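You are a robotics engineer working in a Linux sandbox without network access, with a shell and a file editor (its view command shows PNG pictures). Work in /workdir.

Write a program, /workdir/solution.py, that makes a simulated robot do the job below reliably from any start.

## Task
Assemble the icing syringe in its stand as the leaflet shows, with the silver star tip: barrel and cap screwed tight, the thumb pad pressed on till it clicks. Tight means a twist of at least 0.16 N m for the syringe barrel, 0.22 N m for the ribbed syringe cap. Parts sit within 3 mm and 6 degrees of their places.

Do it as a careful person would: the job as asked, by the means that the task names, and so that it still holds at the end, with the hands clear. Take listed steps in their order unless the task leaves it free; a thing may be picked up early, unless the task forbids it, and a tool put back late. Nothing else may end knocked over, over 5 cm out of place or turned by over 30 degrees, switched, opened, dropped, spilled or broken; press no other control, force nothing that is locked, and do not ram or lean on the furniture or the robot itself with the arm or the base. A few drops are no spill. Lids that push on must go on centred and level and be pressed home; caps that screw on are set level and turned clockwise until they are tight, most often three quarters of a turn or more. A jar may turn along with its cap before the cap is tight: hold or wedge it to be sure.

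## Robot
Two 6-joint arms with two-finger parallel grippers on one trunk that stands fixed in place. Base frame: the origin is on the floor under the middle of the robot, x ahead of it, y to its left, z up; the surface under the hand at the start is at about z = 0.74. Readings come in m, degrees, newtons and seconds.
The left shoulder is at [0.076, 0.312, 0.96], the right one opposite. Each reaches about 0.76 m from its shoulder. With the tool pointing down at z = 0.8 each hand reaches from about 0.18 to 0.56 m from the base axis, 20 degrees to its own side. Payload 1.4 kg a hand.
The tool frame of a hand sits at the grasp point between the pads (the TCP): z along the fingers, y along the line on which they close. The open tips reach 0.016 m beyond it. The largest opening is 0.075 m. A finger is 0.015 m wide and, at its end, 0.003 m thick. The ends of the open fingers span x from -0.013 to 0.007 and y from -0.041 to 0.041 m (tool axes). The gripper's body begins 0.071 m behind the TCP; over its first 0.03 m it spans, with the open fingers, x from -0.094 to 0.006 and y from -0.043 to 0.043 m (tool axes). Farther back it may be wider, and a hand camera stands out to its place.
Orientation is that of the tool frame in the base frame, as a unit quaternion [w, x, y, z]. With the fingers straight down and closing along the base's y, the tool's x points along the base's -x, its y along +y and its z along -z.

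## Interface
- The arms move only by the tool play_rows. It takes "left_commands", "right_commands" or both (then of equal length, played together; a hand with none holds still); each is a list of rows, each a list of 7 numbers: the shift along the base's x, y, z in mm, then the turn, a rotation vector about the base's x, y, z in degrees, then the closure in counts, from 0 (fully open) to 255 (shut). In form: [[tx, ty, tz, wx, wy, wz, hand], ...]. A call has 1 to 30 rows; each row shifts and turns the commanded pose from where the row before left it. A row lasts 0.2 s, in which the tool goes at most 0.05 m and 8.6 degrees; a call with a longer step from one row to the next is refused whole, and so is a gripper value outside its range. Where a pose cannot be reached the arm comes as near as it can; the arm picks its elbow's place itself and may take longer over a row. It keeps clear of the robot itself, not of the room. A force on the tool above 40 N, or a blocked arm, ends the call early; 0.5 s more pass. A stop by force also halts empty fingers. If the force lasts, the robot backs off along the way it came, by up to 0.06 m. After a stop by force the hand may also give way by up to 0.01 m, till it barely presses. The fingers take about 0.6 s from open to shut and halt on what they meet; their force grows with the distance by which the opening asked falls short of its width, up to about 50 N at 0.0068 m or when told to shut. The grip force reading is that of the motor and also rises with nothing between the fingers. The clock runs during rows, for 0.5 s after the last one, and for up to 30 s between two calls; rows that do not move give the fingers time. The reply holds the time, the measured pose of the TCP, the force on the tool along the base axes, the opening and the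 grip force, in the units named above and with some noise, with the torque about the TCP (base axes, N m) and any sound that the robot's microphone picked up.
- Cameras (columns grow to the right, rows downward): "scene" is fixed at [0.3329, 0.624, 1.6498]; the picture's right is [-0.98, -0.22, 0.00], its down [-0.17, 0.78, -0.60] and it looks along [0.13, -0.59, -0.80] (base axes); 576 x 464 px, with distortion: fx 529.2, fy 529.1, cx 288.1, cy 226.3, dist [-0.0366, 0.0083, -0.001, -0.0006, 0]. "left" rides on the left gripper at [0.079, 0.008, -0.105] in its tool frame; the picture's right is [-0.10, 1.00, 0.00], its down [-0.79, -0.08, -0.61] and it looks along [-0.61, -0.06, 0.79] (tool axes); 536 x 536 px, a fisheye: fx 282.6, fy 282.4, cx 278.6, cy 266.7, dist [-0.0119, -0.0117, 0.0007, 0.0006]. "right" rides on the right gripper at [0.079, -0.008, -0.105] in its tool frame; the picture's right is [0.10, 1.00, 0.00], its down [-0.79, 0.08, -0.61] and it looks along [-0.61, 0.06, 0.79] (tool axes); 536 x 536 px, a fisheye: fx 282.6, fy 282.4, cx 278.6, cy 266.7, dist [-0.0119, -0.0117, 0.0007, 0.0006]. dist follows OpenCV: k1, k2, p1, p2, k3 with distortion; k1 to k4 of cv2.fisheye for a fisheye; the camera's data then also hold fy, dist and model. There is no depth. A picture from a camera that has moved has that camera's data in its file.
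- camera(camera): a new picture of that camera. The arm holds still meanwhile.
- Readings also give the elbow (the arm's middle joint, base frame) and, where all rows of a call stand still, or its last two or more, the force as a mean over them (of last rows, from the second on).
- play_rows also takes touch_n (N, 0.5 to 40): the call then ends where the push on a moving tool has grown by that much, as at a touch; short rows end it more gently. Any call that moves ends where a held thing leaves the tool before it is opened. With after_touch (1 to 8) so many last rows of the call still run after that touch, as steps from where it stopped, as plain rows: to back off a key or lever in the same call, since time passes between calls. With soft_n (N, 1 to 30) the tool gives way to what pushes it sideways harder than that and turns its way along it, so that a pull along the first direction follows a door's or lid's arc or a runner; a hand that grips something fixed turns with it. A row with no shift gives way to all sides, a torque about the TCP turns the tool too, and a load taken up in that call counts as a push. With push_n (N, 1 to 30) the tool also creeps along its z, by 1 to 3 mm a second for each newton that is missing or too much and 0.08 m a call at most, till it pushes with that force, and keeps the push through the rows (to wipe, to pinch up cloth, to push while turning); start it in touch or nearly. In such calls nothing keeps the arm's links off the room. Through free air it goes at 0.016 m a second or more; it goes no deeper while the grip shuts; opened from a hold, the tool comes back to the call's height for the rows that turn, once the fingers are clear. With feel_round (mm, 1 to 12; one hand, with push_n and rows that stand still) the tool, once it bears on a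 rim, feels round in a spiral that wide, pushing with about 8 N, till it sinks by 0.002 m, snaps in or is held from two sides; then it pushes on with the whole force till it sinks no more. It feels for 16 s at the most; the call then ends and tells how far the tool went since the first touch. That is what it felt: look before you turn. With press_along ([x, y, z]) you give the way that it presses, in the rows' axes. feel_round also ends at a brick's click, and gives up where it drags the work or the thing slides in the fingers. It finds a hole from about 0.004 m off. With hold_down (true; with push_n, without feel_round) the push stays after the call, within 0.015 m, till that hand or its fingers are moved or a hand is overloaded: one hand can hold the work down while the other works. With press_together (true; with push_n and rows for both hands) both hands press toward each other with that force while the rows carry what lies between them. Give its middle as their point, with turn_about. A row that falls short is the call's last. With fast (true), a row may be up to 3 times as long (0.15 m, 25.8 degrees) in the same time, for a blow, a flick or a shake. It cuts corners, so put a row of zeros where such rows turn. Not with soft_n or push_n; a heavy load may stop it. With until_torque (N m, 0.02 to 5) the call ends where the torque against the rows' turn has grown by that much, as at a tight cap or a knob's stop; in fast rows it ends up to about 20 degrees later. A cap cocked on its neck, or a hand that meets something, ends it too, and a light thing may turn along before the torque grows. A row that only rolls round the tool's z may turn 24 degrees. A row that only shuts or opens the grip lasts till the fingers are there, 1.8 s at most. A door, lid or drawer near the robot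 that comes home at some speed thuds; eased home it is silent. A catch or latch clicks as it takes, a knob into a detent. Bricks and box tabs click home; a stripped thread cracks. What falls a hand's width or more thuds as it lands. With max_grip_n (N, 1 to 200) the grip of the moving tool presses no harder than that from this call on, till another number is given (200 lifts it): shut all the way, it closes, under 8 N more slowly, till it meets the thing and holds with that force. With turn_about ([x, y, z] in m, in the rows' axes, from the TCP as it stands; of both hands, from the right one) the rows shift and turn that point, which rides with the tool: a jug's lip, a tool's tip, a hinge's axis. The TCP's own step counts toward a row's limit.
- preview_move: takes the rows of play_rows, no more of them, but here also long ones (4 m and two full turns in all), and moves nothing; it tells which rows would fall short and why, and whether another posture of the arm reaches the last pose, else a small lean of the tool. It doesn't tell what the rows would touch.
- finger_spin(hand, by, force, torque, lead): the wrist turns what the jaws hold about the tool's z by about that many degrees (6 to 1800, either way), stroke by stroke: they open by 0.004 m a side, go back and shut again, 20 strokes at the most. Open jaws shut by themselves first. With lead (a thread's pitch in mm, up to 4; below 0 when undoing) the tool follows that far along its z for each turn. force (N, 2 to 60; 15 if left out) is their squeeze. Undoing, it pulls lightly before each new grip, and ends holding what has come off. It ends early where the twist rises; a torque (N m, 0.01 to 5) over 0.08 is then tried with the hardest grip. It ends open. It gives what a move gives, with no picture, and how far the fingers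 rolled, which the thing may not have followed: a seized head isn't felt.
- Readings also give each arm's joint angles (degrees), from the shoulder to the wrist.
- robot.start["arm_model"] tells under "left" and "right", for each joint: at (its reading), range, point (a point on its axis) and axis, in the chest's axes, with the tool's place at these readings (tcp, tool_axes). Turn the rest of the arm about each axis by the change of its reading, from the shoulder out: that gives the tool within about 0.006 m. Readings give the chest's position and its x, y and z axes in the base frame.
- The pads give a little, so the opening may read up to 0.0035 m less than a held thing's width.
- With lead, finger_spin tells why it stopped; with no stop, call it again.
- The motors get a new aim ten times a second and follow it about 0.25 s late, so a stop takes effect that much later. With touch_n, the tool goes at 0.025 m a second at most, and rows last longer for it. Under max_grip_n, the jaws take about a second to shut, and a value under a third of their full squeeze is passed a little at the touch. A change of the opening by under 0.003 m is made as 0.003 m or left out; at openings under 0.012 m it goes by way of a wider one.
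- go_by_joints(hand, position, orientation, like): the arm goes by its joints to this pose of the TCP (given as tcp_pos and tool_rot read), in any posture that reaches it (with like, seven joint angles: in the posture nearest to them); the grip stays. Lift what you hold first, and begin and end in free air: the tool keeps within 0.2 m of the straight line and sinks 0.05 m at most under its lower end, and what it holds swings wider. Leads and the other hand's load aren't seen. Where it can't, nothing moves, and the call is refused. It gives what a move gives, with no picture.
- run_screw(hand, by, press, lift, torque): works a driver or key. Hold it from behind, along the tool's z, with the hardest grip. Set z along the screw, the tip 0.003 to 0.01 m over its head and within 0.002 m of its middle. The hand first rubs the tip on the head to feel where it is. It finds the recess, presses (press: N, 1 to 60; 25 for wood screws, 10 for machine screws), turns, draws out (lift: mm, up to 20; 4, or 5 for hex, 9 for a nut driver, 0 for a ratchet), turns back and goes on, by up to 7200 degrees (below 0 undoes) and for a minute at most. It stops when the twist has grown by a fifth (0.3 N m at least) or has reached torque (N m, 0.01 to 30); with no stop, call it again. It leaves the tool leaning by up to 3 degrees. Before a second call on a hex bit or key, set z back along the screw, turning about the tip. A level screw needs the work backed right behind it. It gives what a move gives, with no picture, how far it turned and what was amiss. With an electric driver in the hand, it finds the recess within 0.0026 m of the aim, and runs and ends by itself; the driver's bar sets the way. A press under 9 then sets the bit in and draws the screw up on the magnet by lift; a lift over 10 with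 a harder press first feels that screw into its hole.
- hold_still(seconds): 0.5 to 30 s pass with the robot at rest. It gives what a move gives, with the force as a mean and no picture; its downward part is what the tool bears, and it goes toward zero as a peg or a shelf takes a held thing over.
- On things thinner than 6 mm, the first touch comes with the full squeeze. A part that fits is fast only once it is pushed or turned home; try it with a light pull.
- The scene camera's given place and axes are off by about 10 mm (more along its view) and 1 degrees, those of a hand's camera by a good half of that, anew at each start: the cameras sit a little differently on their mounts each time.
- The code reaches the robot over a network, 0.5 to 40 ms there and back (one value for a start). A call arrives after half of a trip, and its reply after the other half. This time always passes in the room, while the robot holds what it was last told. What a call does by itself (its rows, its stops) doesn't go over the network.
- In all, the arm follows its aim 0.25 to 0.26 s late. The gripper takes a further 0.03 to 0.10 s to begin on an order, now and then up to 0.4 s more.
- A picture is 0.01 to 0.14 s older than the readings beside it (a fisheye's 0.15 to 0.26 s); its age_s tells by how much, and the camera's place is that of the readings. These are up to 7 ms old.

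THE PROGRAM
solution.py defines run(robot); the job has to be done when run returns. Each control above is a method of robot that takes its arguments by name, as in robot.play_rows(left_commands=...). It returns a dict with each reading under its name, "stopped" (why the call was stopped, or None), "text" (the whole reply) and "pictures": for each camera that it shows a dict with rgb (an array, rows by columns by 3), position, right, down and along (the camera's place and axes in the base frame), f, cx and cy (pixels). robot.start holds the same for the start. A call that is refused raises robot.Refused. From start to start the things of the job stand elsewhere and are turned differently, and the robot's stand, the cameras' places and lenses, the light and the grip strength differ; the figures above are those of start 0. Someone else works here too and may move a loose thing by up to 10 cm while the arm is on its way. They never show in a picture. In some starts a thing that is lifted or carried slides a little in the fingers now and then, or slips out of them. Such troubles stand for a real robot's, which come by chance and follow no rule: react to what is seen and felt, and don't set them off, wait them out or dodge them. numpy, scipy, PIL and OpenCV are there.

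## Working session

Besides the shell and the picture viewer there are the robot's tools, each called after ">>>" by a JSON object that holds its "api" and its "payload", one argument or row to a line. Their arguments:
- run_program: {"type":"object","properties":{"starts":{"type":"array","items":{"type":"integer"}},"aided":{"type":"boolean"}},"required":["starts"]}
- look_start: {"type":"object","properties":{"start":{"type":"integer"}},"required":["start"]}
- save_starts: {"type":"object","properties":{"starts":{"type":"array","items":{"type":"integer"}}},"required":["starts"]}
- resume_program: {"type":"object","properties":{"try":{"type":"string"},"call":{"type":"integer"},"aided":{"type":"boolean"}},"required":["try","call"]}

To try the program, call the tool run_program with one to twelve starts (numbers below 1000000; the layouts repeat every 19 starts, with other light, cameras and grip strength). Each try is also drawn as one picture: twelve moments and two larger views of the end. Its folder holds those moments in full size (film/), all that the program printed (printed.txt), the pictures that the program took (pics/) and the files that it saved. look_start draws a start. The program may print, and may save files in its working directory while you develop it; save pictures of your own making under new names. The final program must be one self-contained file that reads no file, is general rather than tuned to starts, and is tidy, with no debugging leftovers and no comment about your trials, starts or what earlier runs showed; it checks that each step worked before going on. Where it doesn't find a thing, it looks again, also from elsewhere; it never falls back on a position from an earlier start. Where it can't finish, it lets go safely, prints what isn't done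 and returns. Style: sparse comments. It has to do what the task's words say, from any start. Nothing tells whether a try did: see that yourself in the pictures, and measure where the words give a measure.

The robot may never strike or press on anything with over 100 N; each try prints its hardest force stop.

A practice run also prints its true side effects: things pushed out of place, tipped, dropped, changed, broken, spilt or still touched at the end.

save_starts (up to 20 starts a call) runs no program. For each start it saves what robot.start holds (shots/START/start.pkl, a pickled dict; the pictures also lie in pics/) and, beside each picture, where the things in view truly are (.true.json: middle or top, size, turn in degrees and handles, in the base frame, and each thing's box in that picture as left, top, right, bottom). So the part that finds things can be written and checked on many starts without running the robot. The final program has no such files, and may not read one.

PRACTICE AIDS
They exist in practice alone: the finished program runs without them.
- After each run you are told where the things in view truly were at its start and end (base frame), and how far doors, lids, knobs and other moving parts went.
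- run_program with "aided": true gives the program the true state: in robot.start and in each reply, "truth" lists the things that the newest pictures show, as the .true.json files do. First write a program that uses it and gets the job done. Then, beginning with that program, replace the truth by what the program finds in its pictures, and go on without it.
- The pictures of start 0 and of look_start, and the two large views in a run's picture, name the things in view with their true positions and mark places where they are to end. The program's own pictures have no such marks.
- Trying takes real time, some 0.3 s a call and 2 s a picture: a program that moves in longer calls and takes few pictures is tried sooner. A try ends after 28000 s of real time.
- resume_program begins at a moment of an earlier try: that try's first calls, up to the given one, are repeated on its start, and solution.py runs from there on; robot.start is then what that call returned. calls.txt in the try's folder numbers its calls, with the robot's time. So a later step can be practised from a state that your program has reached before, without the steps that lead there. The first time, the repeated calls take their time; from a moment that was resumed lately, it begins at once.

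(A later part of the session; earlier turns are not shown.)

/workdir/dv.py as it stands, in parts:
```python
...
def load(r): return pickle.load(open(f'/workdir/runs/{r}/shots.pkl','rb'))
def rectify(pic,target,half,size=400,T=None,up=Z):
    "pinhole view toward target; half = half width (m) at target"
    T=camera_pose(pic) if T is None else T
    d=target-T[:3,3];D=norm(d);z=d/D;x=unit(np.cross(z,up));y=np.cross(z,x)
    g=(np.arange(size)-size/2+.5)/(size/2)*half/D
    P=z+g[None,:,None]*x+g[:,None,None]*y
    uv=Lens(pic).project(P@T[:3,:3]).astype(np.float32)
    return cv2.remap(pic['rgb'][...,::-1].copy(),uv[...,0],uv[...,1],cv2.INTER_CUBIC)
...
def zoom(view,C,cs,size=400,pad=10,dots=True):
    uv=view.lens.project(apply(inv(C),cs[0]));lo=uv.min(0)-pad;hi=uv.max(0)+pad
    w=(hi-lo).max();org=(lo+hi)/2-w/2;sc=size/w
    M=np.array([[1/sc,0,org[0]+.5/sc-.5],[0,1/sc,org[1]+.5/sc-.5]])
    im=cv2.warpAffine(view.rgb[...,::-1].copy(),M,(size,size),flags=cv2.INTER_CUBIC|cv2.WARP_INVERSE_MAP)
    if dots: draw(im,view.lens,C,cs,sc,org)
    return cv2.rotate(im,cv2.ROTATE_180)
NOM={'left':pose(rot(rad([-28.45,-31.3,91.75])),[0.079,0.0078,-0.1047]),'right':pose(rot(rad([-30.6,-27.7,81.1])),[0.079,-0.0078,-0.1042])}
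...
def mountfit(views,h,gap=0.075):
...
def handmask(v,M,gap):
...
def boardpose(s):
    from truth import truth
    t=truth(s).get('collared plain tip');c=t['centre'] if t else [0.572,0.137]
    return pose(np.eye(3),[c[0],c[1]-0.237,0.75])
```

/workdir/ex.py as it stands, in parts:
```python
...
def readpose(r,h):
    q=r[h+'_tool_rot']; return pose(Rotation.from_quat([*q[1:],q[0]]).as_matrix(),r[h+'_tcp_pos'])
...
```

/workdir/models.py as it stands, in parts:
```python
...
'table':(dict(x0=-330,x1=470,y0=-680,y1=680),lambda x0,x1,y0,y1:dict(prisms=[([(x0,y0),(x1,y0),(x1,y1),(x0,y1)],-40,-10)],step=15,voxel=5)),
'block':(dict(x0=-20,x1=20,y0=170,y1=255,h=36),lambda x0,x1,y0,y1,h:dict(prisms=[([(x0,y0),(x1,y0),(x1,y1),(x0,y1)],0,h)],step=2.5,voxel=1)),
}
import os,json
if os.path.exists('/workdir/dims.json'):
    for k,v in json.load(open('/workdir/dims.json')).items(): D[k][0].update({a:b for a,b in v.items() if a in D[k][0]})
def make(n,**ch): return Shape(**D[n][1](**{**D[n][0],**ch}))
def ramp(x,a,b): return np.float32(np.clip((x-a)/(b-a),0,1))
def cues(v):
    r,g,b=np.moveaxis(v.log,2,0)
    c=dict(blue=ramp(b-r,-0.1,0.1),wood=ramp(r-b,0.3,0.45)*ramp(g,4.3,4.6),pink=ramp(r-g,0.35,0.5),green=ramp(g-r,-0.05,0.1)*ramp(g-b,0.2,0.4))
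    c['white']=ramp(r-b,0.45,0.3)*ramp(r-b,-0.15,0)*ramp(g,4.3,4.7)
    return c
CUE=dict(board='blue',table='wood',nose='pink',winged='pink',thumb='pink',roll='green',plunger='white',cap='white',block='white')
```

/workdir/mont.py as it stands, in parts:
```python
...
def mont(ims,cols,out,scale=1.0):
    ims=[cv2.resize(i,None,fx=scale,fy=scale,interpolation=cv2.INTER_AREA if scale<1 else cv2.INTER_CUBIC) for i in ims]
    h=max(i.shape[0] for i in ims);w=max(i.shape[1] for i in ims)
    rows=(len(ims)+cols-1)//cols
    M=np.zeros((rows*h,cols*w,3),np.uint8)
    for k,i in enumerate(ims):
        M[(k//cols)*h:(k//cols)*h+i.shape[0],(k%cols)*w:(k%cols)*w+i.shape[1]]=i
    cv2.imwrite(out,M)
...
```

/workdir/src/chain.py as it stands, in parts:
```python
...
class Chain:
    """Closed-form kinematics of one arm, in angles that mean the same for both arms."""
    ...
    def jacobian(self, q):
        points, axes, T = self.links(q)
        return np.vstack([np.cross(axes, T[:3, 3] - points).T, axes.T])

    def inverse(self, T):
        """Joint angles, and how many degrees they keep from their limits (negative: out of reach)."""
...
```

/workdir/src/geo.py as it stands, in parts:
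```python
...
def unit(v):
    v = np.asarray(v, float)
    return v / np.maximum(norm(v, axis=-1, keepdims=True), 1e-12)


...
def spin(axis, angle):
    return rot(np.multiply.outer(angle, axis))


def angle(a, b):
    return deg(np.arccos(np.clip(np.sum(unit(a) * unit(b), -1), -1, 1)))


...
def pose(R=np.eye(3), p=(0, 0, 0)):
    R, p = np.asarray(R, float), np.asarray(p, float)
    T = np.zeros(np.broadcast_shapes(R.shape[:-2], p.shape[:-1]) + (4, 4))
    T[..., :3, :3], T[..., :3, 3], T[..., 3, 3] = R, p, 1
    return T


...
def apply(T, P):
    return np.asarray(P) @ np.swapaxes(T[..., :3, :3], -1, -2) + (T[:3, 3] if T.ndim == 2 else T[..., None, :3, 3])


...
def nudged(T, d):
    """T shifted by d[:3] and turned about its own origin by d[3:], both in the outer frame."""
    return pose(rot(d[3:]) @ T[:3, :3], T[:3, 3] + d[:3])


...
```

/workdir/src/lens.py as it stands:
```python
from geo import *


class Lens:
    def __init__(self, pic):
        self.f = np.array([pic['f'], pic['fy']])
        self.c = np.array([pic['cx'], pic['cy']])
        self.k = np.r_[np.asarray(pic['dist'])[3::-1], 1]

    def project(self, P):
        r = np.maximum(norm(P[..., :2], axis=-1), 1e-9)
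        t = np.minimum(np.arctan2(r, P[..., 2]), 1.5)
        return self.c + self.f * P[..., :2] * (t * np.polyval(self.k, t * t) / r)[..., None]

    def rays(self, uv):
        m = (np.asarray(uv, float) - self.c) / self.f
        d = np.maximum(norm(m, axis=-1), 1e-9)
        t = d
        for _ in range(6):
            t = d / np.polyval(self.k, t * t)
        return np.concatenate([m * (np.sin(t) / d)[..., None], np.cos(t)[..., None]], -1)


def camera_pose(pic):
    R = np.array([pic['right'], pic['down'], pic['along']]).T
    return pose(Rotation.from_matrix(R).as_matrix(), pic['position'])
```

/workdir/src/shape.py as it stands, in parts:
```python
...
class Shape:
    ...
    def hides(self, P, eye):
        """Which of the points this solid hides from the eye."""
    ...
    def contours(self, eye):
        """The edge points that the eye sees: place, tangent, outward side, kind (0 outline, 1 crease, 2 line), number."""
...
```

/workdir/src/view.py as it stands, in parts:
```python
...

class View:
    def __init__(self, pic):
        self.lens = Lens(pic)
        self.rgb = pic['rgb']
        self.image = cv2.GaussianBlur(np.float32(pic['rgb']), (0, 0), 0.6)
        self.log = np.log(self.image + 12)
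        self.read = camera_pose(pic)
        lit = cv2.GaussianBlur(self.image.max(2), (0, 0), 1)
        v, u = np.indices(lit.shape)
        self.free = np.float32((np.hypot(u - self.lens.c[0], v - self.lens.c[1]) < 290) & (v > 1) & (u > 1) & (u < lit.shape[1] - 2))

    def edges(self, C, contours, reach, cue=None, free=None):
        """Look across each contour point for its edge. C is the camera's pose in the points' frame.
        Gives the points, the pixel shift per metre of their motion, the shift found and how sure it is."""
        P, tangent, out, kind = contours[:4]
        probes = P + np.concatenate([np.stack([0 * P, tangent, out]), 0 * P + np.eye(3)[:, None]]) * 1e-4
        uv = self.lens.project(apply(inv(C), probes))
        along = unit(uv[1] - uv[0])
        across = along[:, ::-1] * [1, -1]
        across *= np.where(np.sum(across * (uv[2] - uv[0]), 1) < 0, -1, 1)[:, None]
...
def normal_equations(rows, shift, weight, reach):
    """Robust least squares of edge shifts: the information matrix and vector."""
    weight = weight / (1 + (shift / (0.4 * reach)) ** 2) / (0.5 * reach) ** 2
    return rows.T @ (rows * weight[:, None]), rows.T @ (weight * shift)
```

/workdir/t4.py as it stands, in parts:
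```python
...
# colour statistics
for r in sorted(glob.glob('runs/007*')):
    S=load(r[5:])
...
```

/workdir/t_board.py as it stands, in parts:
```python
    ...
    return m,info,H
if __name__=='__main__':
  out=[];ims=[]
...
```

View /workdir/v/a.png

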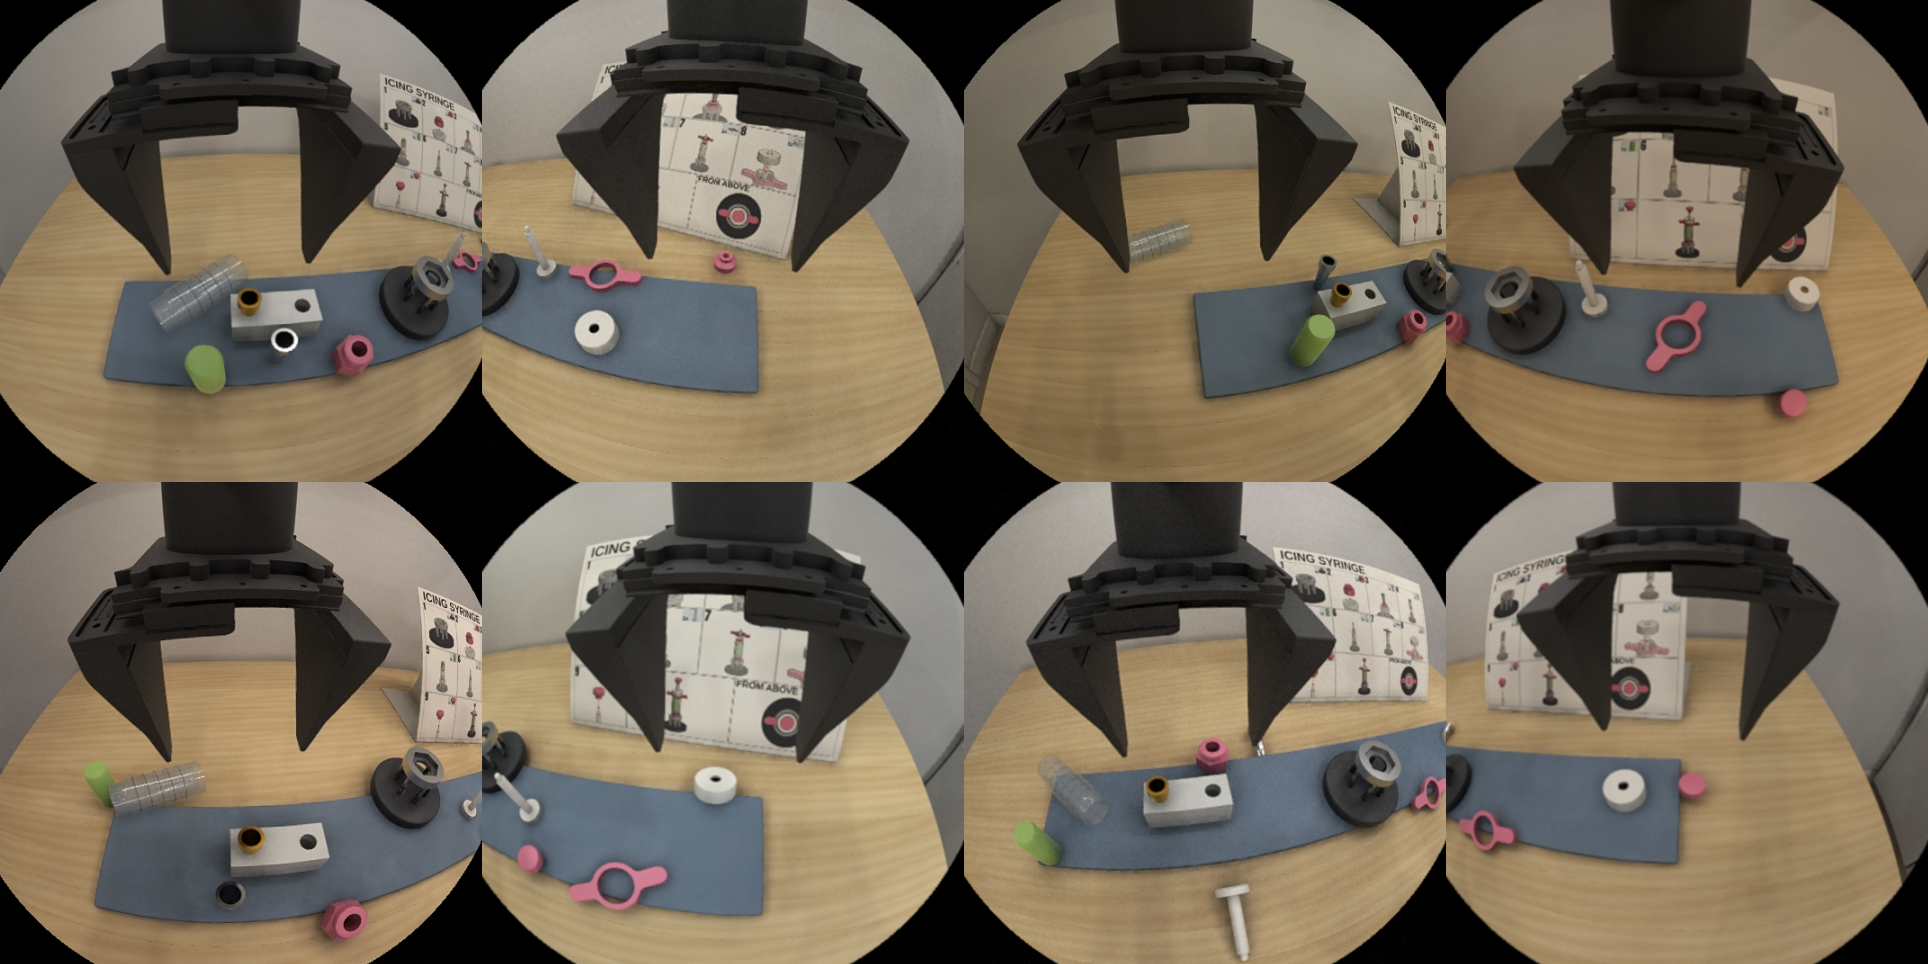

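```bash
cd /workdir; python3 - <<'EOF'
import re
s=open('src/view.py').read()
s=s.replace('''class View:
    def __init__(self, pic):
        self.lens = Lens(pic)
        self.rgb = pic['rgb']
        self.image = cv2.GaussianBlur(np.float32(pic['rgb']), (0, 0), 0.6)
        self.log = np.log(self.image + 12)
''','''def ramp(x, a, b):
    return np.float32(np.clip((x - a) / (b - a), 0, 1))


class View:
    def __init__(self, pic):
        self.lens = Lens(pic)
        self.rgb = pic['rgb']
        self.image = cv2.GaussianBlur(np.float32(pic['rgb']), (0, 0), 0.6)
        self.cast = np.zeros(3, np.float32)
        self.cues = {}
''')
s=s.replace('''    def edges(self''','''    def cue(self, colour):
        """How well each pixel fits a named colour, from 0 to 1."""
        if not self.cues:
            r, g, b = np.moveaxis(np.log(self.image + 12) - self.cast, 2, 0)
            u, w = r - g, b - g
            self.cues = dict(blue=ramp(w - u, -0.02, 0.12) * ramp(u, 0.1, 0) * ramp(g, 3.7, 4.0),
                             wood=ramp(u - w, 0.2, 0.3) * ramp(u, -0.02, 0.05) * ramp(u, 0.33, 0.23),
                             pink=ramp(u, 0.22, 0.38) * ramp(w, -0.25, -0.1),
                             green=ramp(u, 0.03, -0.05) * ramp(w, -0.18, -0.33),
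                             white=ramp(u - w, 0.33, 0.22) * ramp(u - w, -0.14, -0.04) * ramp(abs(u), 0.2, 0.12)
                             * ramp(g, 4.2, 4.55),
                             dark=ramp(np.maximum(r, b), 4.45, 4.2))
        return self.cues.get(colour)

    def edges(self''')
open('src/view.py','w').write(s)
s=open('models.py').read()
s=s[:s.index('def ramp')]+"CUE=dict(board='blue',table='wood',nose='pink',winged='pink',thumb='pink',roll='green',plunger='white',cap='white',block='white')\n"
s=s.replace("y0=170,y1=255","y0=160,y1=255")
open('models.py','w').write(s)
EOF
cat > t_bundle.py <<'EOF'
from models import *
from scipy.spatial import cKDTree
import time,glob
FIX=dict(stand='R H',nose='af H',star='R H',roll='R H',barrel='R H',plunger='R H',winged='L H',cap='R H',thumb='R H',board='t',table='',block='h')
HALF=dict(stand=32,nose=15,star=26.5,roll=31,barrel=56,plunger=42,winged=4.5,cap=8.5,thumb=10)
SH={n:make(n) for n in D}
def truthposes(S):
    th={}
    for s in S:
        for t in s['truth'] or []: th.setdefault(t['name'],t)
    out={}
    for n in HALF:
        t=[t for k,t in th.items() if n in k and ('cap' not in k or n=='cap')]
        if not t: continue
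        t=t[0];Rz=spin(Z,rad(t['yaw']))
        if t['tilt']==0: R=Rz
        elif t['tilt']==180: R=Rz@spin(X,np.pi)
        else: continue
        out[n]=pose(R,t['centre'])@pose(p=[0,0,-HALF[n]/1000])
    c=th['collared plain tip']['centre'] if 'collared plain tip' in th else [0.572,0.137]
    for n in('board','table','block'): out[n]=pose(p=[c[0],c[1]-0.237,0.75])
    return out
def visible(v,C,n,P,shapes=SH):
    Cb=inv(P[n])@C;cs=shapes[n].contours(Cb[:3,3])
    ok=angle(cs[0]-Cb[:3,3],Cb[:3,2])<60
    for m in P:
        if m!=n and m not in('table','barrel') and ok.any():
            A=inv(P[m])@P[n];ok[ok]&=~shapes[m].hides(apply(A,cs[0][ok]),(inv(P[m])@C)[:3,3])
    return Cb,[c[ok] for c in cs]
def fitview(v,Tr,M,P,m,reaches):
    sig=np.array([.008]*3+[.05]*3)
    for reach in reaches:
        T=nudged(Tr,m);C=T@M;H=np.zeros((6,6));g=np.zeros(6);info={}
        for n in P:
            if reach>9 and n not in CUE or (reach>10 and n=='block'): continue
            Cb,cs=visible(v,C,n,P)
            if reach>3.5 or n=='table': cs=[c[cs[3]==0] for c in cs]
            if len(cs[0])<3: continue
            Q,a,r,w=v.edges(Cb,cs,reach,v.cue(CUE.get(n)))
            w=w*np.minimum(1,norm(a,axis=1)*SH[n].step/2500)*(0.2 if n=='table' else 1)
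            Q=apply(P[n],Q);a=a@P[n][:3,:3].T
            h_,g_=normal_equations(-np.c_[a,np.cross(Q-T[:3,3],a)],r,w,reach);H+=h_;g+=g_;info[n]=(cs,r,w)
        m=m+np.linalg.solve(H+np.diag(sig**-2),g-m/sig**2)
    return m,info,H
def prepare():
    out=[]
    for r in sorted(glob.glob('runs/005*')+glob.glob('runs/007*')):
        S=load(r[5:]);P=truthposes(S)
        for h in NOM:
            SS=[s for s in S if s['cam']==h];vs=[View(s['pic']) for s in SS]
            M,_=mountfit(vs[:3],h);ms=[]
            for k,(s,v) in enumerate(zip(SS,vs)):
                v.free=handmask(v,M,0.075);Tr=readpose(s['read'],h)
                m0=np.zeros(6)
                if ms: m0=np.median(ms,0);m0=np.r_[Tr[:3,:3]@m0[:3],Tr[:3,:3]@m0[3:]]
                m,info,H=fitview(v,Tr,M,P,m0,(40,30,20,12,8,5,4,3,2.5,2.5) if not ms else (20,15,12,8,6,4,3,2.5,2.5))
                good=sum(((abs(r_)<1)&(w>.2)).sum() for c,r_,w in info.values())/max(1,sum((w>0).sum() for c,r_,w in info.values()))
                if good>0.5: ms.append(np.r_[m[:3]@Tr[:3,:3],m[3:]@Tr[:3,:3]])
                out.append(dict(run=r[5:],h=h,k=k,M=M,P=P,Tr=Tr,m=m,H=H,good=good,s=s))
            print(r[5:],h,np.array([o['good'] for o in out[-len(SS):]]).round(2),flush=True)
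    pickle.dump(out,open('bundle.pkl','wb'))
if __name__=='__main__':
    t=time.time();prepare();print(time.time()-t)
EOF
python3 t_bundle.py
```

```text
005_start0 left [0.62 0.68 0.73 0.64 0.69 0.64 0.62 0.72 0.55 0.58 0.54 0.58 0.63 0.56 0.72]
005_start0 right [0.66 0.7  0.43 0.63 0.7  0.67 0.57 0.66 0.45 0.67 0.61 0.64 0.6  0.59 0.59]
005_start13 left [0.61 0.69 0.71 0.64 0.64 0.68 0.56 0.65 0.57 0.49 0.58 0.56 0.62 0.56 0.69]
005_start13 right [0.61 0.72 0.61 0.58 0.71 0.53 0.61 0.53 0.5  0.58 0.54 0.66 0.44 0.59 0.51]
005_start4 left [0.61 0.7  0.39 0.31 0.65 0.66 0.58 0.71 0.63 0.28 0.5  0.54 0.66 0.48 0.76]
005_start4 right [0.59 0.6  0.6  0.59 0.61 0.52 0.67 0.63 0.57 0.58 0.58 0.59 0.54 0.54 0.59]
005_start9 left [0.69 0.69 0.6  0.43 0.6  0.65 0.63 0.52 0.62 0.32 0.6  0.71 0.62 0.61 0.64]
005_start9 right [0.67 0.69 0.54 0.64 0.68 0.73 0.35 0.7  0.48 0.66 0.73 0.79 0.72 0.68 0.57]
007_start0 left [0.6  0.43 0.49 0.62 0.32 0.54 0.66 0.62 0.59 0.63 0.31 0.4  0.48 0.54]
007_start0 right [0.68 0.42 0.5  0.57 0.58 0.54 0.59 0.62 0.52]
007_start15 left [0.62 0.43 0.5  0.65 0.42 0.53 0.66 0.21 0.31 0.34 0.45 0.55]
007_start15 right [0.69 0.49 0.48 0.47 0.47 0.62 0.42 0.46 0.34 0.45]
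007_start2 left [0.66 0.52 0.51 0.62 0.63 0.52 0.53 0.6  0.61 0.7  0.48 0.61]
007_start2 right [0.7  0.61 0.64 0.53 0.48 0.09 0.14 0.61 0.64 0.64]
007_start8 left [0.59 0.62 0.2  0.51 0.62 0.19 0.18 0.56 0.68 0.22 0.54]
007_start8 right [0.66 0.44 0.48 0.5  0.56 0.57 0.52 0.47 0.42 0.5  0.57]
121.501540184021
```

```bash
cd /workdir; cat > t_dims.py <<'EOF'
from t_bundle import *
import sys
O=pickle.load(open('bundle.pkl','rb'))
for o in O:
    o['v']=v=View(o['s']['pic']);v.free=handmask(v,o['M'],0.075);o['s']['pic']=o['s']['pic']
    o['nu']={n:np.zeros(6) for n in o['P']}
use=[o for i,o in enumerate(O) if o['good']>0.4 and (o['run'][2]=='7' or i%3==0)]
names=[n for n in D if n!='barrel']
keys=[(n,k) for n in names for k in D[n][0] if k not in FIX[n].split()]
d0={k:D[k[0]][0][k[1]] for k in keys}
for it,reach in enumerate(eval(sys.argv[1])):
    shapes={n:make(n) for n in D};eps=0.3
    pert={(n,k):make(n,**{k:D[n][0][k]+eps}) for n,k in keys}
    HH=np.zeros((len(keys),)*2);gg=np.zeros(len(keys));back=[];good=[]
    for o in use:
        v=o['v'];T=nudged(o['Tr'],o['m']);C=T@o['M'];P={n:nudged(o['P'][n],o['nu'][n]) for n in o['P']}
        nl=6+6*len(P);N=nl+len(keys);H=np.zeros((N,N));g=np.zeros(N);a1=a2=0
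        for i,n in enumerate(P):
            Cb,cs=visible(v,C,n,P,shapes)
            if n=='table': cs=[c[cs[3]==0] for c in cs]
            if len(cs[0])<3: continue
            rr=reach*(2 if n in('table','block') and it<2 else 1)
            Q,a,r,w=v.edges(Cb,cs,rr,v.cue(CUE.get(n)))
            a1+=((abs(r)<1)&(w>.2)).sum();a2+=(w>0).sum()
            w=w*np.minimum(1,norm(a,axis=1)*shapes[n].step/2500)
            rows=np.zeros((len(Q),N));Qw=apply(P[n],Q);aw=a@P[n][:3,:3].T
            rows[:,:6]=-np.c_[aw,np.cross(Qw-T[:3,3],aw)];rows[:,6+6*i:12+6*i]=np.c_[aw,np.cross(Qw-P[n][:3,3],aw)]
            for j,key in enumerate(keys):
                if key[0]!=n: continue
                c2=pert[key].contours(Cb[:3,3])
                d,ii=cKDTree(np.c_[c2[0],c2[4]]).query(np.c_[Q,cs[4]]);ok=d<shapes[n].step/1000
                dv_=c2[0][ii]-Q;t_=unit(c2[1][ii]+cs[1]*np.sign(np.sum(c2[1][ii]*cs[1],1))[:,None]);dv_-=t_*np.sum(dv_*t_,1)[:,None]
                rows[:,nl+j]=ok*np.sum(dv_*a,1)/eps
            h_,g_=normal_equations(rows,r,w,rr);H+=h_;g+=g_
        sig=np.r_[[.008]*3,[.05]*3,np.concatenate([[.0004,.0004,.0001,.001,.001,.008] if n in HALF else [1e-5]*6 for n in P])]
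        x=np.r_[o['m'],np.concatenate([o['nu'][n] for n in P])]
        A=np.linalg.inv(H[:nl,:nl]+np.diag(sig**-2));gl=g[:nl]-x/sig**2;B=H[:nl,nl:]
        HH+=H[nl:,nl:]-B.T@A@B;gg+=g[nl:]-B.T@A@gl;back.append((A,B,gl));good.append(a1/max(a2,1));o['good']=good[-1];v.cues={}
    sp=np.array([10. if k[0] in('table','block') else 2. for k in keys]);cur=np.array([D[n][0][k]-d0[n,k] for n,k in keys])
    Cv=np.linalg.inv(HH+np.diag(sp**-2));dx=1.4*Cv@(gg-cur/sp**2)
    for (n,k),d in zip(keys,dx): D[n][0][k]=round(D[n][0][k]+d,2)
    for o,(A,B,gl) in zip(use,back):
        x=A@(gl-B@dx);o['m']=o['m']+x[:6]
        for i,n in enumerate(o['P']): o['nu'][n]=o['nu'][n]+x[6+6*i:12+6*i]
    print(it,np.mean(good).round(3),abs(dx).max().round(2),flush=True)
for n in names: print(n,{k:(float(D[n][0][k]),round(float(np.sqrt(Cv[j,j])),2)) for j,(m,k) in enumerate(keys) if m==n})
json.dump({n:D[n][0] for n in D},open('dims.json','w'))
for o in O: del o['v']
pickle.dump(O,open('bundle.pkl','wb'))
EOF
time python3 t_dims.py "(5,5,4,3,3,2.5,2.5)"
```

```text
0 0.612 26.4
1 0.74 3.82
2 0.769 0.82
3 0.792 0.54
4 0.798 0.16
5 0.807 0.33
6 0.809 0.06
stand {'h': (14.64, 0.03), 'c': (0.28, 0.02), 'pr': (3.79, 0.02), 'pR': (26.16, 0.02), 'z0': (51.84, 0.03), 'rR': (32.21, 0.02), 'ri': (13.76, 0.04), 'zf': (56.04, 0.04), 'af': (40.41, 0.06)}
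nose {'hh': (19.64, 0.07), 'nr': (16.74, 0.04), 'ri': (9.18, 0.05), 'c': (0.44, 0.05)}
star {'r0': (5.38, 0.06), 'r1': (10.16, 0.07), 'zc': (44.17, 0.06), 'ri': (8.48, 0.03)}
roll {'r0': (13.65, 0.05), 'c': (4.18, 0.13), 'cb': (3.93, 0.15), 'rb': (13.05, 0.16)}
plunger {'h': (8.92, 0.06), 'r': (5.98, 0.02), 'zs': (76.1, 0.09), 'rs': (3.84, 0.08), 'c': (1.13, 0.16)}
winged {'R': (25.54, 0.03), 'w': (9.2, 0.03), 'ri': (19.61, 0.04)}
cap {'ri': (5.96, 0.05), 't': (1.45, 0.15)}
thumb {'ri': (4.56, 0.2), 'r': (8.8, 0.06), 'z1': (6.03, 0.14), 'z2': (10.2, 0.07), 'c': (0.44, 0.04)}
board {'w': (138.11, 0.05), 'l': (798.04, 0.17)}
table {'x0': (-321.88, 0.34), 'x1': (492.11, 0.5), 'y0': (-681.29, 0.49), 'y1': (682.3, 0.42)}
block {'x0': (-19.78, 0.05), 'x1': (20.67, 0.06), 'y0': (162.17, 0.06), 'y1': (255.49, 0.07)}
real	3m0.695s
user	4m53.601s
sys	0m2.780s
```

```bash
cd /workdir; cat > t_show.py <<'EOF'
from t_bundle import *
import sys
O=pickle.load(open('bundle.pkl','rb'));ims=[]
for n in sys.argv[1].split(','):
    L=[o for o in O if (o['s']['tag']==n or n=='block' and o['s']['tag']=='star') and n in o['P'] and o['good']>0.4]
    L=sorted(L,key=lambda o:-o['good']);k=0
    for o in L:
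        v=View(o['s']['pic']);C=nudged(o['Tr'],o['m'])@o['M'];P={m:nudged(o['P'][m],o['nu'][m]) for m in o['P']}
        Cb,cs=visible(v,C,n,P)
        if len(cs[0])<40: continue
        ims.append(zoom(v,Cb,cs,380,6));k+=1
        if k==5: break
    ims+=[np.zeros((380,380,3),np.uint8)]*(5-k)
mont(ims,5,'v/a.png')
EOF
python3 t_show.py stand,nose,star,roll
```

```text
(no output)
```

View /workdir/v/a.png

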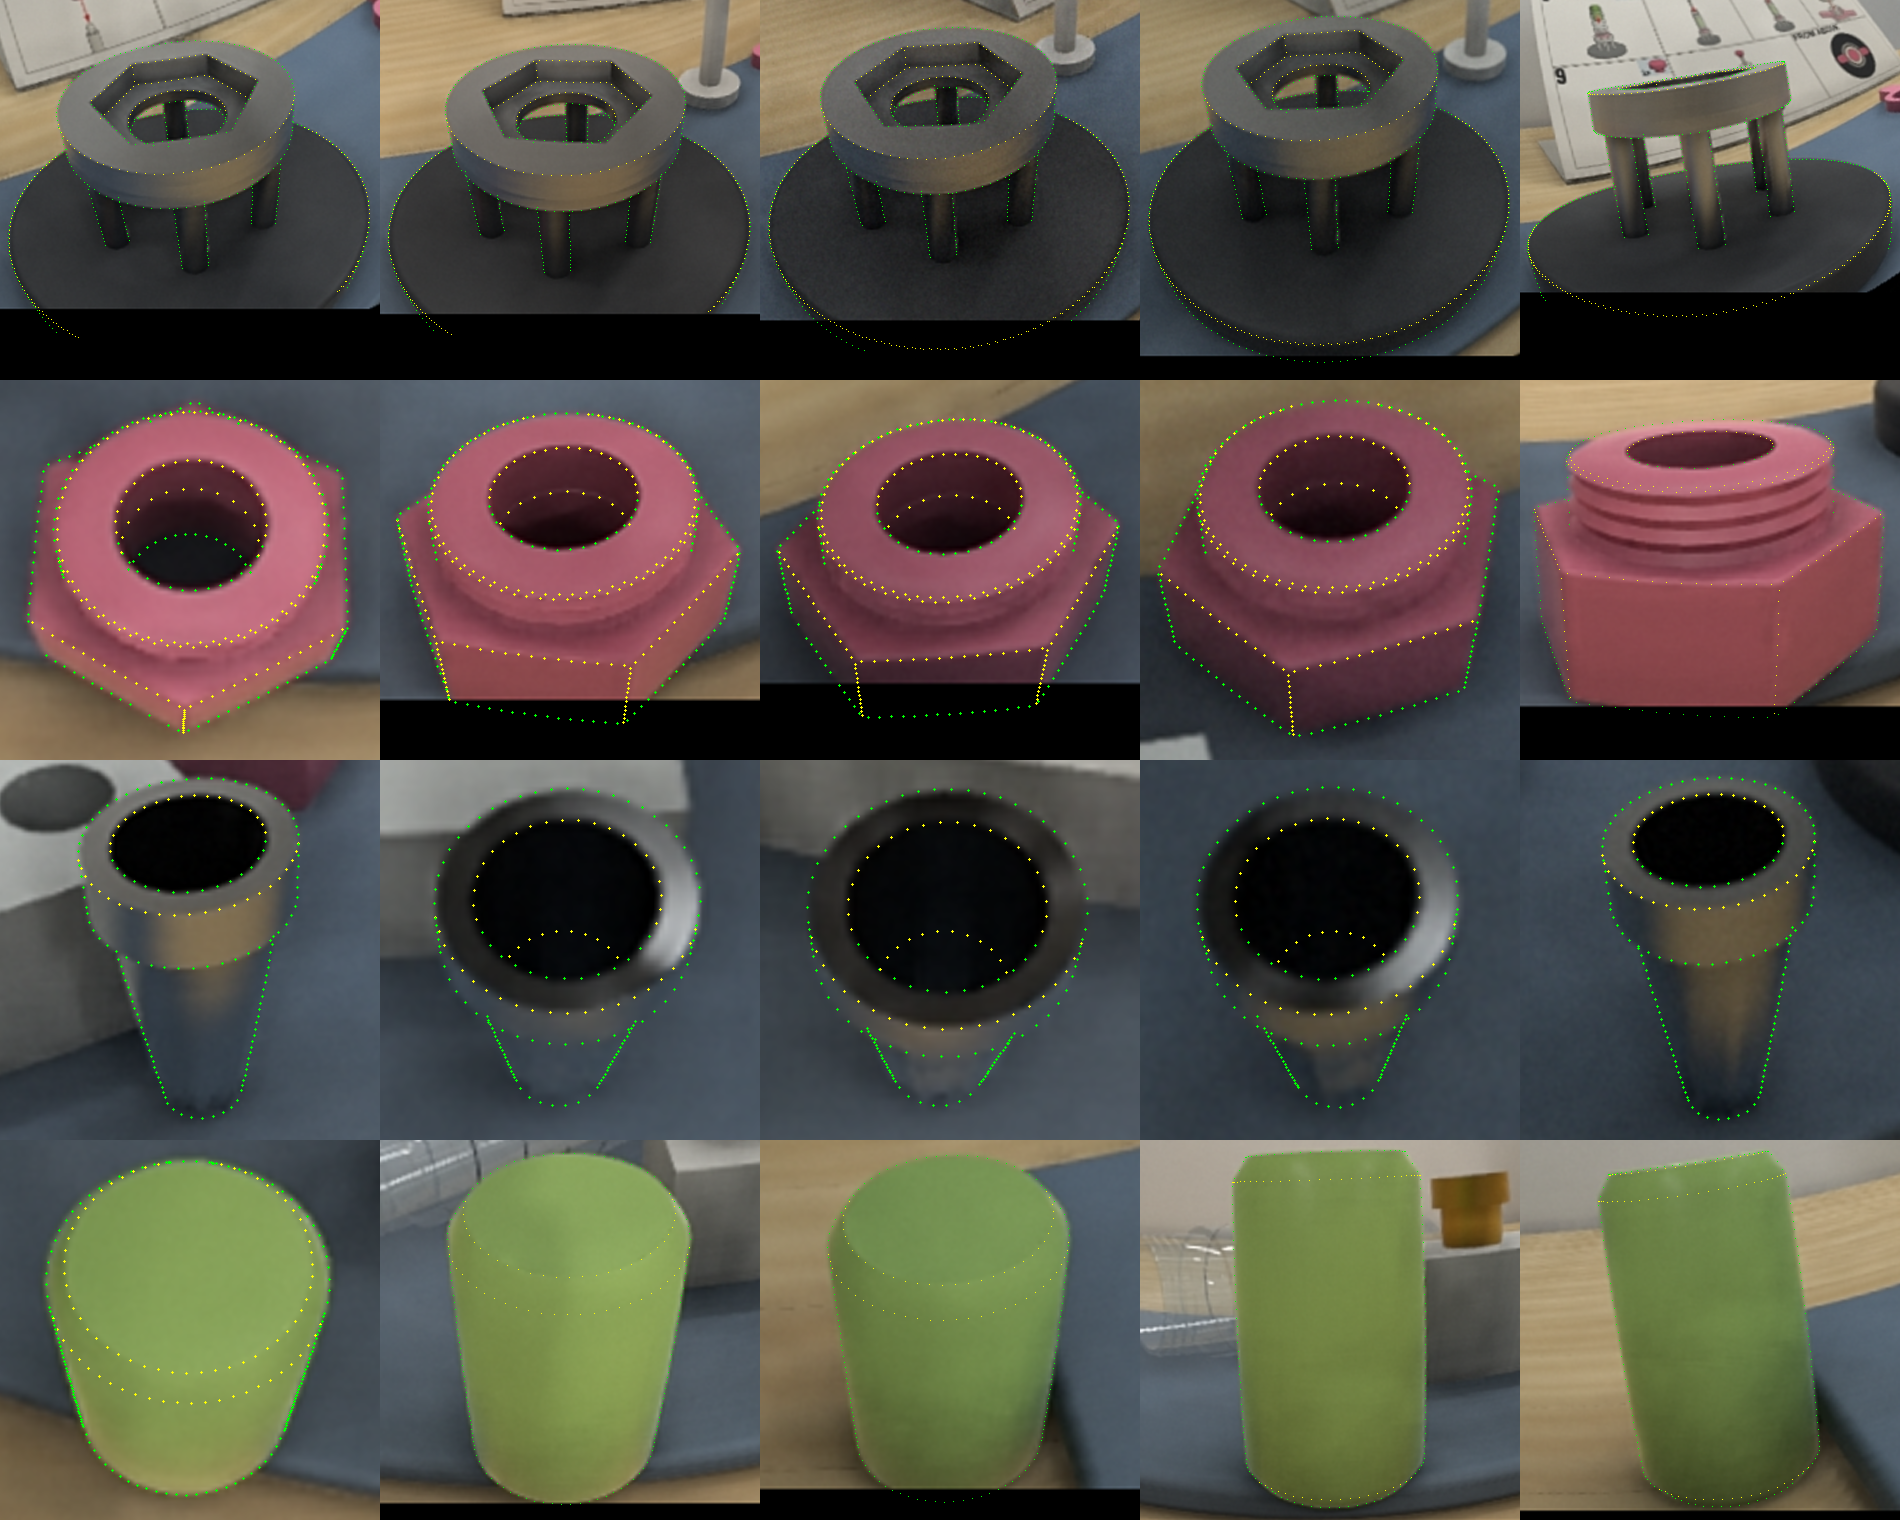

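```bash
cd /workdir; python3 t_show.py plunger,winged,cap,thumb
```

```text
(no output)
```

View /workdir/v/a.png

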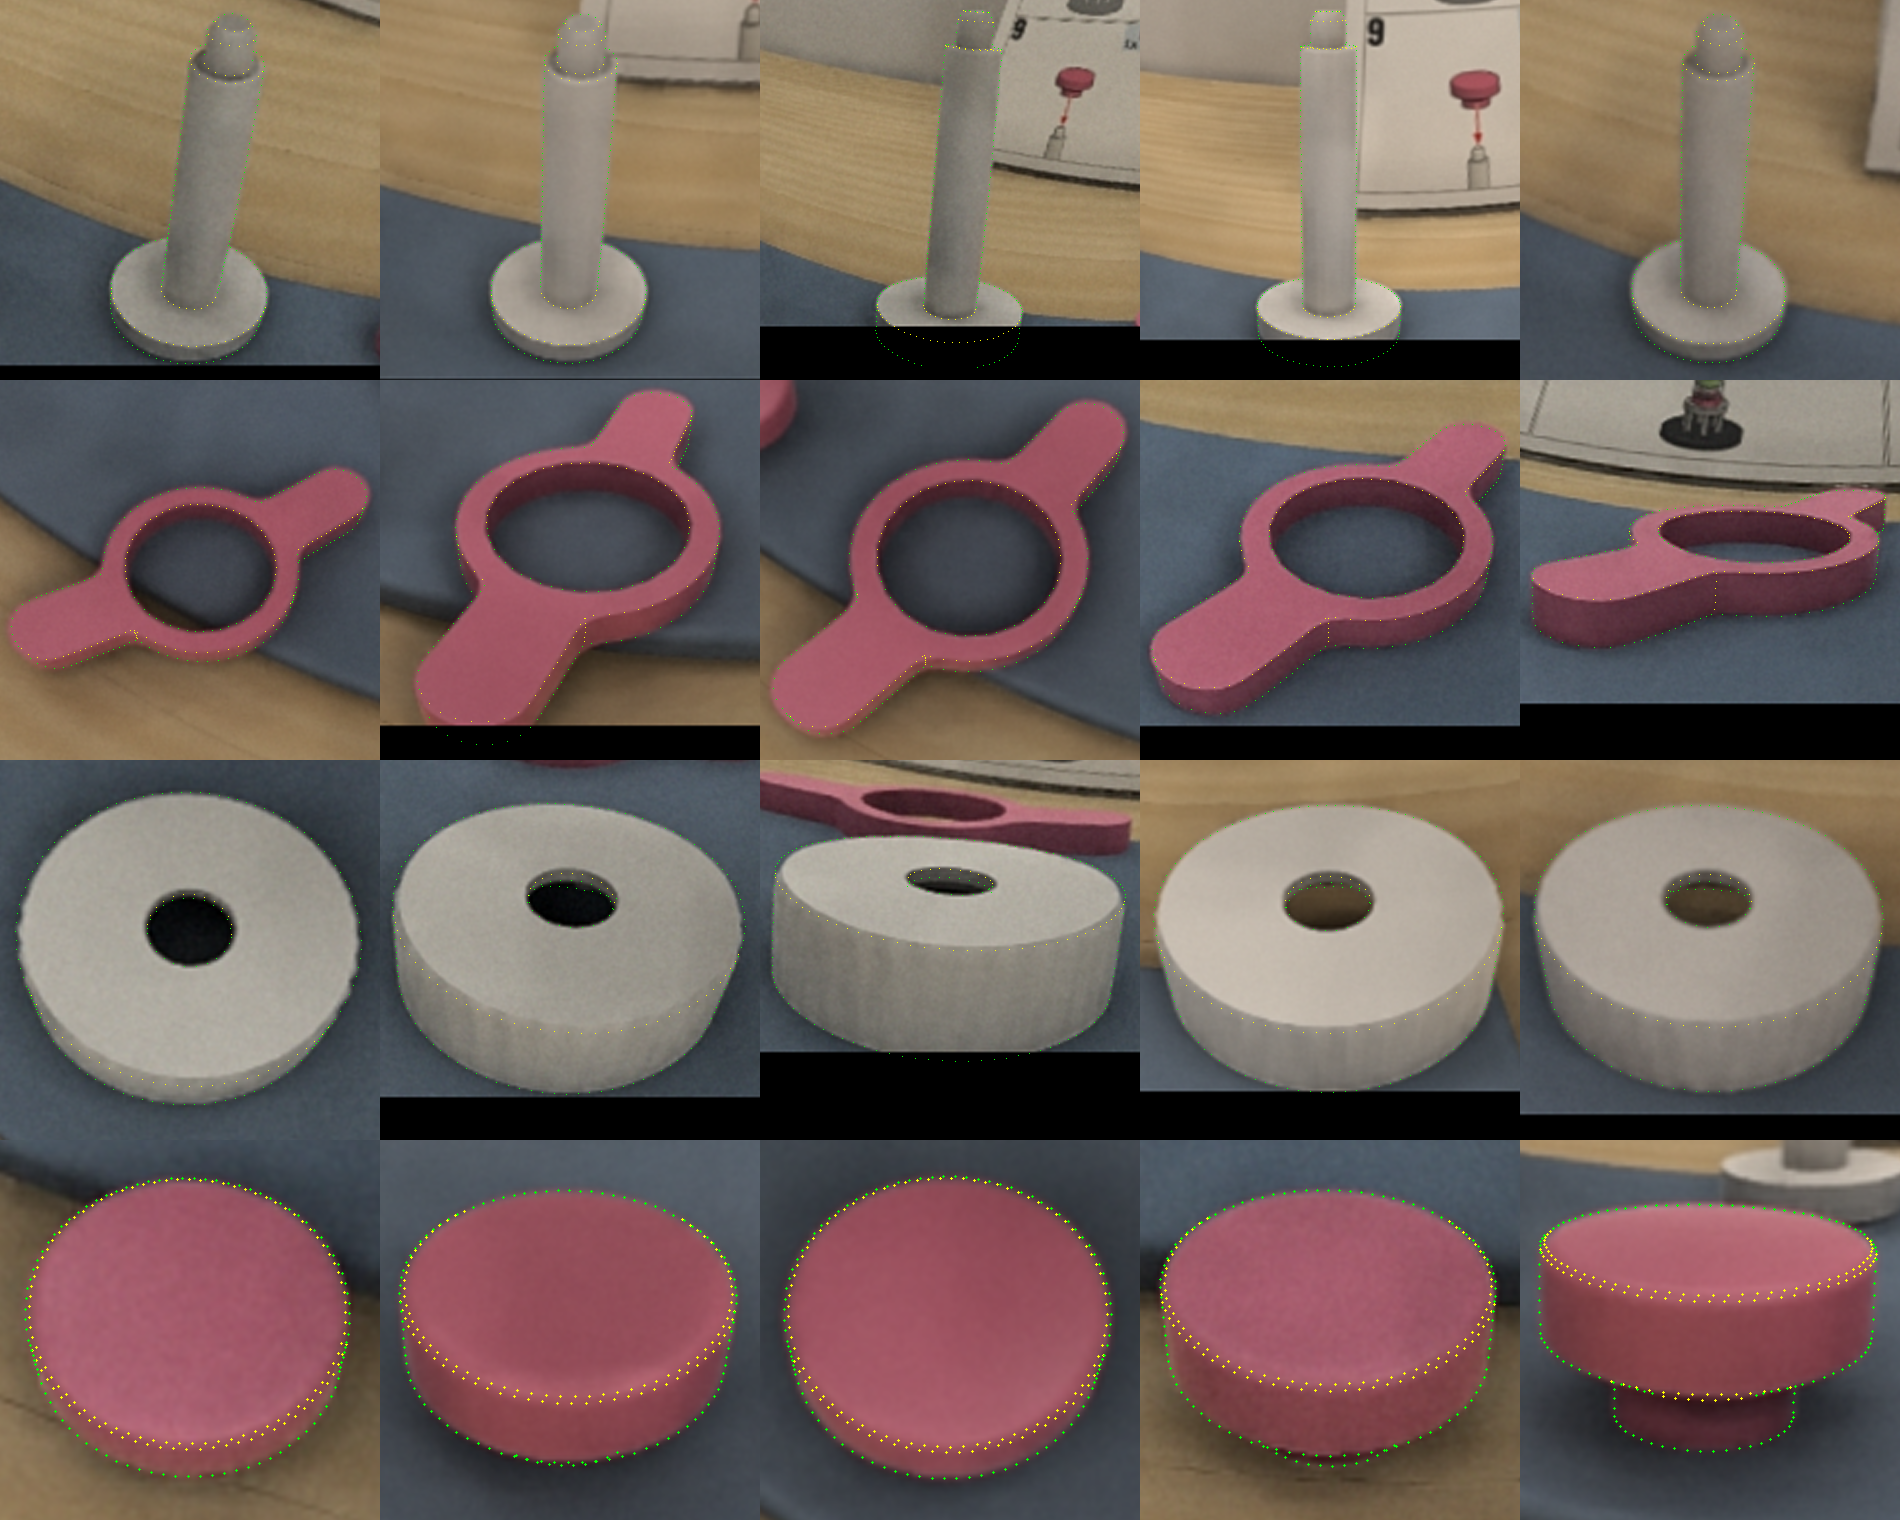

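```bash
cd /workdir; cat > t5.py <<'EOF'
from t_bundle import *
O=pickle.load(open('bundle.pkl','rb'));ims=[]
for o in O:
    if o['s']['tag']!='barrel': continue
    t=tr(o['s'],'barrel')
    if t is None: continue
    C=nudged(o['Tr'],o['m'])@o['M'];c=np.array(t['centre'])
    print(o['run'],o['k'],round(o['good'],2),t['centre'],t['yaw'],t['tilt'],norm(C[:3,3]-c).round(3))
    ims.append(rectify(o['s']['pic'],c,0.075,600,C))
mont(ims[:9],3,'v/a.png')
st=pickle.load(open('shots/0/start.pkl','rb'));ch={h:Chain(st['arm_model'][h],h) for h in NOM}
import itertools
np.set_printoptions(precision=2,suppress=True)
for (r,h),G in itertools.groupby(O,lambda o:(o['run'],o['h'])):
    G=[o for o in G if o['good']>0.55]
    qs=np.array([ch[h].inverse(o['Tr'])[0] for o in G]);dq=np.array([deg(np.linalg.solve(ch[h].jacobian(q),o['m'])) for o,q in zip(G,qs)])
    print(r,h,len(G),'mean',np.median(dq,0),'sd',dq.std(0))
    if r in('007_start0','005_start9') and h=='left':
        for q,d,o in zip(qs,dq,G): print('     ',deg(q).round(),d,o['m'][:3]*1000)
EOF
python3 t5.py
```

```text
007_start0 10 0.31 [0.555, 0.341, 0.772] 132.0 90 0.126
007_start0 11 0.8 [0.555, 0.341, 0.772] 132.0 90 0.137
007_start15 9 0.34 [0.588, 0.361, 0.772] -133.0 90 0.148
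007_start2 7 0.75 [0.457, 0.281, 0.772] -90.0 90 0.132
007_start2 8 0.81 [0.457, 0.281, 0.772] -90.0 90 0.14
007_start2 9 0.86 [0.457, 0.281, 0.772] -90.0 90 0.173
007_start8 6 0.18 [0.47, 0.297, 0.772] -34.0 90 0.141
007_start8 7 0.8 [0.47, 0.297, 0.772] -34.0 90 0.137
007_start8 8 0.86 [0.47, 0.297, 0.772] -34.0 90 0.177
005_start0 left 14 mean [ 0.33 -0.03  0.15  0.76  0.02  2.43] sd [0.23 0.31 0.46 0.62 0.54 0.4 ]
005_start0 right 13 mean [ 0.5  -1.52  1.65 -1.59 -1.12 -1.19] sd [0.23 0.43 0.96 0.76 0.44 0.51]
005_start13 left 15 mean [-0.52 -1.12  1.57 -1.48  0.74 -1.  ] sd [0.51 0.6  1.12 1.02 0.74 0.67]
005_start13 right 10 mean [-0.81 -0.78  1.63 -1.22  1.3  -2.73] sd [0.85 1.04 1.71 1.24 1.14 0.86]
005_start4 left 9 mean [-0.34 -4.24  4.44 -5.16 -1.07 -0.14] sd [0.88 1.2  2.98 1.99 0.65 0.98]
005_start4 right 13 mean [-0.45 -1.67  2.11 -1.67  0.86 -1.23] sd [0.2  0.68 1.45 1.06 0.44 0.5 ]
005_start9 left 13 mean [ 0.18 -3.1   3.74 -3.66 -0.51  2.99] sd [0.7  0.77 1.65 1.24 0.68 0.74]
      [-25.  44. -37. -18.   2.  11.] [ 0.02 -4.74  8.01 -5.88 -0.54  2.75] [-3.79 -2.04  0.97]
      [ -0.  34. -17. -27.   1.   1.] [ 0.35 -3.07  4.19 -3.66 -0.28  3.26] [-1.12 -0.75  2.93]
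      [ 25.  44. -37. -20.  -2. -12.] [ 1.17 -2.05  2.79 -3.48 -0.85  2.66] [2.14 6.59 3.72]
      [ 16.  12.  25. -68.  10.  12.] [ 1.6  -2.69  2.83 -2.41 -1.94  2.19] [-4.04  2.7   4.75]
      [  3.  12.  18. -41.  19.  20.] [ 1.35 -3.84  3.48 -3.89 -1.8   1.84] [0.78 1.35 4.24]
      [-39.  14.   9. -30.   2. -59.] [-0.48 -1.62  1.67 -2.33 -0.46  4.95] [-4.27 -4.4   1.01]
      [-37.  20.   5. -50.  -4. -57.] [-0.66 -2.94  3.74 -3.03  0.09  3.61] [-8.83 -1.25  3.53]
      [-28.  29. -14. -30.  -1. -33.] [-0.1  -2.74  3.94 -3.76 -0.63  3.33] [-3.56 -3.45  1.44]
      [-33.  12.  14. -51. -22.  -5.] [-0.28 -3.42  4.22 -4.15  0.45  3.62] [-4.89 -0.65  3.58]
      [-33.  25.  -0. -45. -21.  20.] [-0.06 -3.1   4.52 -4.77 -0.25  2.99] [-2.38 -2.15  3.61]
      [-14. -10.  38. -57.  22.  13.] [ 0.18 -3.58  2.29 -1.51 -1.48  3.14] [-3.71 -4.57  4.48]
      [  3. -11.  40. -54. -10.   4.] [ 1.07 -3.52  2.14 -1.71 -0.22  2.72] [-1.33  2.38  6.62]
      [  3.  46. -42. -14.  -3.  37.] [ 0.61 -3.65  6.07 -4.99 -0.51  2.56] [2.27 2.04 2.5 ]
005_start9 right 12 mean [-0.19  1.58 -2.39  3.12 -0.36 -0.31] sd [0.36 0.42 0.83 0.68 0.34 0.53]
007_start0 left 12 mean [ 0.18  0.22 -0.54  1.9  -0.29  2.57] sd [0.22 0.16 0.33 0.35 0.24 0.21]
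      [-13.  34. -20. -25.   1.   5.] [ 0.43  0.12 -0.28  0.85 -0.07  2.09] [-1.98  1.84  0.34]
      [ -19.   26.   53. -152.    8.    4.] [ 0.81  0.19 -0.24  1.44 -0.9   2.74] [-0.82  2.11 -5.53]
      [-18.  25.  23. -94.   6.   4.] [ 0.15  0.09 -0.27  1.92 -0.07  2.49] [-5.07  0.77 -3.84]
      [-15.  41. -13. -47.   8.  22.] [ 0.09  0.25 -0.58  1.87 -0.15  2.49] [-4.69 -0.24 -0.39]
      [ -6.  25.  24. -95.   2.   2.] [ 0.15  0.19 -0.51  2.12 -0.11  2.68] [-4.68 -0.65 -3.66]
      [ -4.  40. -12. -48.   6.  18.] [ 0.11  0.39 -0.75  1.83 -0.3   2.41] [-3.9  -1.47 -0.74]
      [   4.   23.   60. -154.   -1.    0.] [ 0.2   0.33 -0.57  1.97 -0.33  2.88] [-1.02 -1.76 -6.66]
      [  4.  21.  30. -97.  -2.  -1.] [ 0.34  0.37 -0.67  1.96 -0.28  2.77] [-3.45 -0.46 -3.66]
      [  6.  36.  -4. -52.   5.  15.] [ 0.09  0.45 -0.88  1.96 -0.34  2.62] [-3.39 -2.59 -0.56]
      [  5.  35.   8. -88.  -2.  -1.] [ 0.47  0.45 -0.9   2.26 -0.45  2.74] [-3.74  0.56 -3.81]
      [ -32.   33.   34. -138.   14.    4.] [ 0.5   0.01  0.1   1.81 -0.59  2.52] [-2.6   2.9  -7.56]
      [-30.  40.  -3. -82.   9.   8.] [ 0.13 -0.06  0.14  1.6  -0.12  2.34] [-5.49  2.19 -4.27]
007_start0 right 9 mean [ 0.6  -1.32  1.83 -1.14 -1.44 -0.85] sd [0.18 0.29 0.44 0.51 0.5  0.2 ]
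007_start15 left 8 mean [ 0.15  1.18 -1.7   3.13 -0.74 -1.58] sd [0.95 0.19 0.32 0.26 1.92 0.68]
007_start15 right 8 mean [-0.15 -1.91  2.93 -2.34  0.44 -2.18] sd [0.28 0.58 0.89 0.61 0.56 0.22]
007_start2 left 12 mean [ 0.1  -0.33  0.5   0.47 -0.86 -4.07] sd [0.17 0.37 0.39 0.39 0.3  0.35]
007_start2 right 8 mean [-0.15 -2.83  3.71 -3.52  0.3  -2.89] sd [0.37 0.61 0.73 0.63 0.4  0.24]
007_start8 left 7 mean [ 0.4   4.93 -7.65  8.95  1.29  0.87] sd [0.52 0.59 1.27 0.78 0.24 0.54]
007_start8 right 10 mean [-0.41 -1.16  1.77 -0.93  0.48 -4.58] sd [0.24 0.23 0.33 0.3  0.55 0.25]
```

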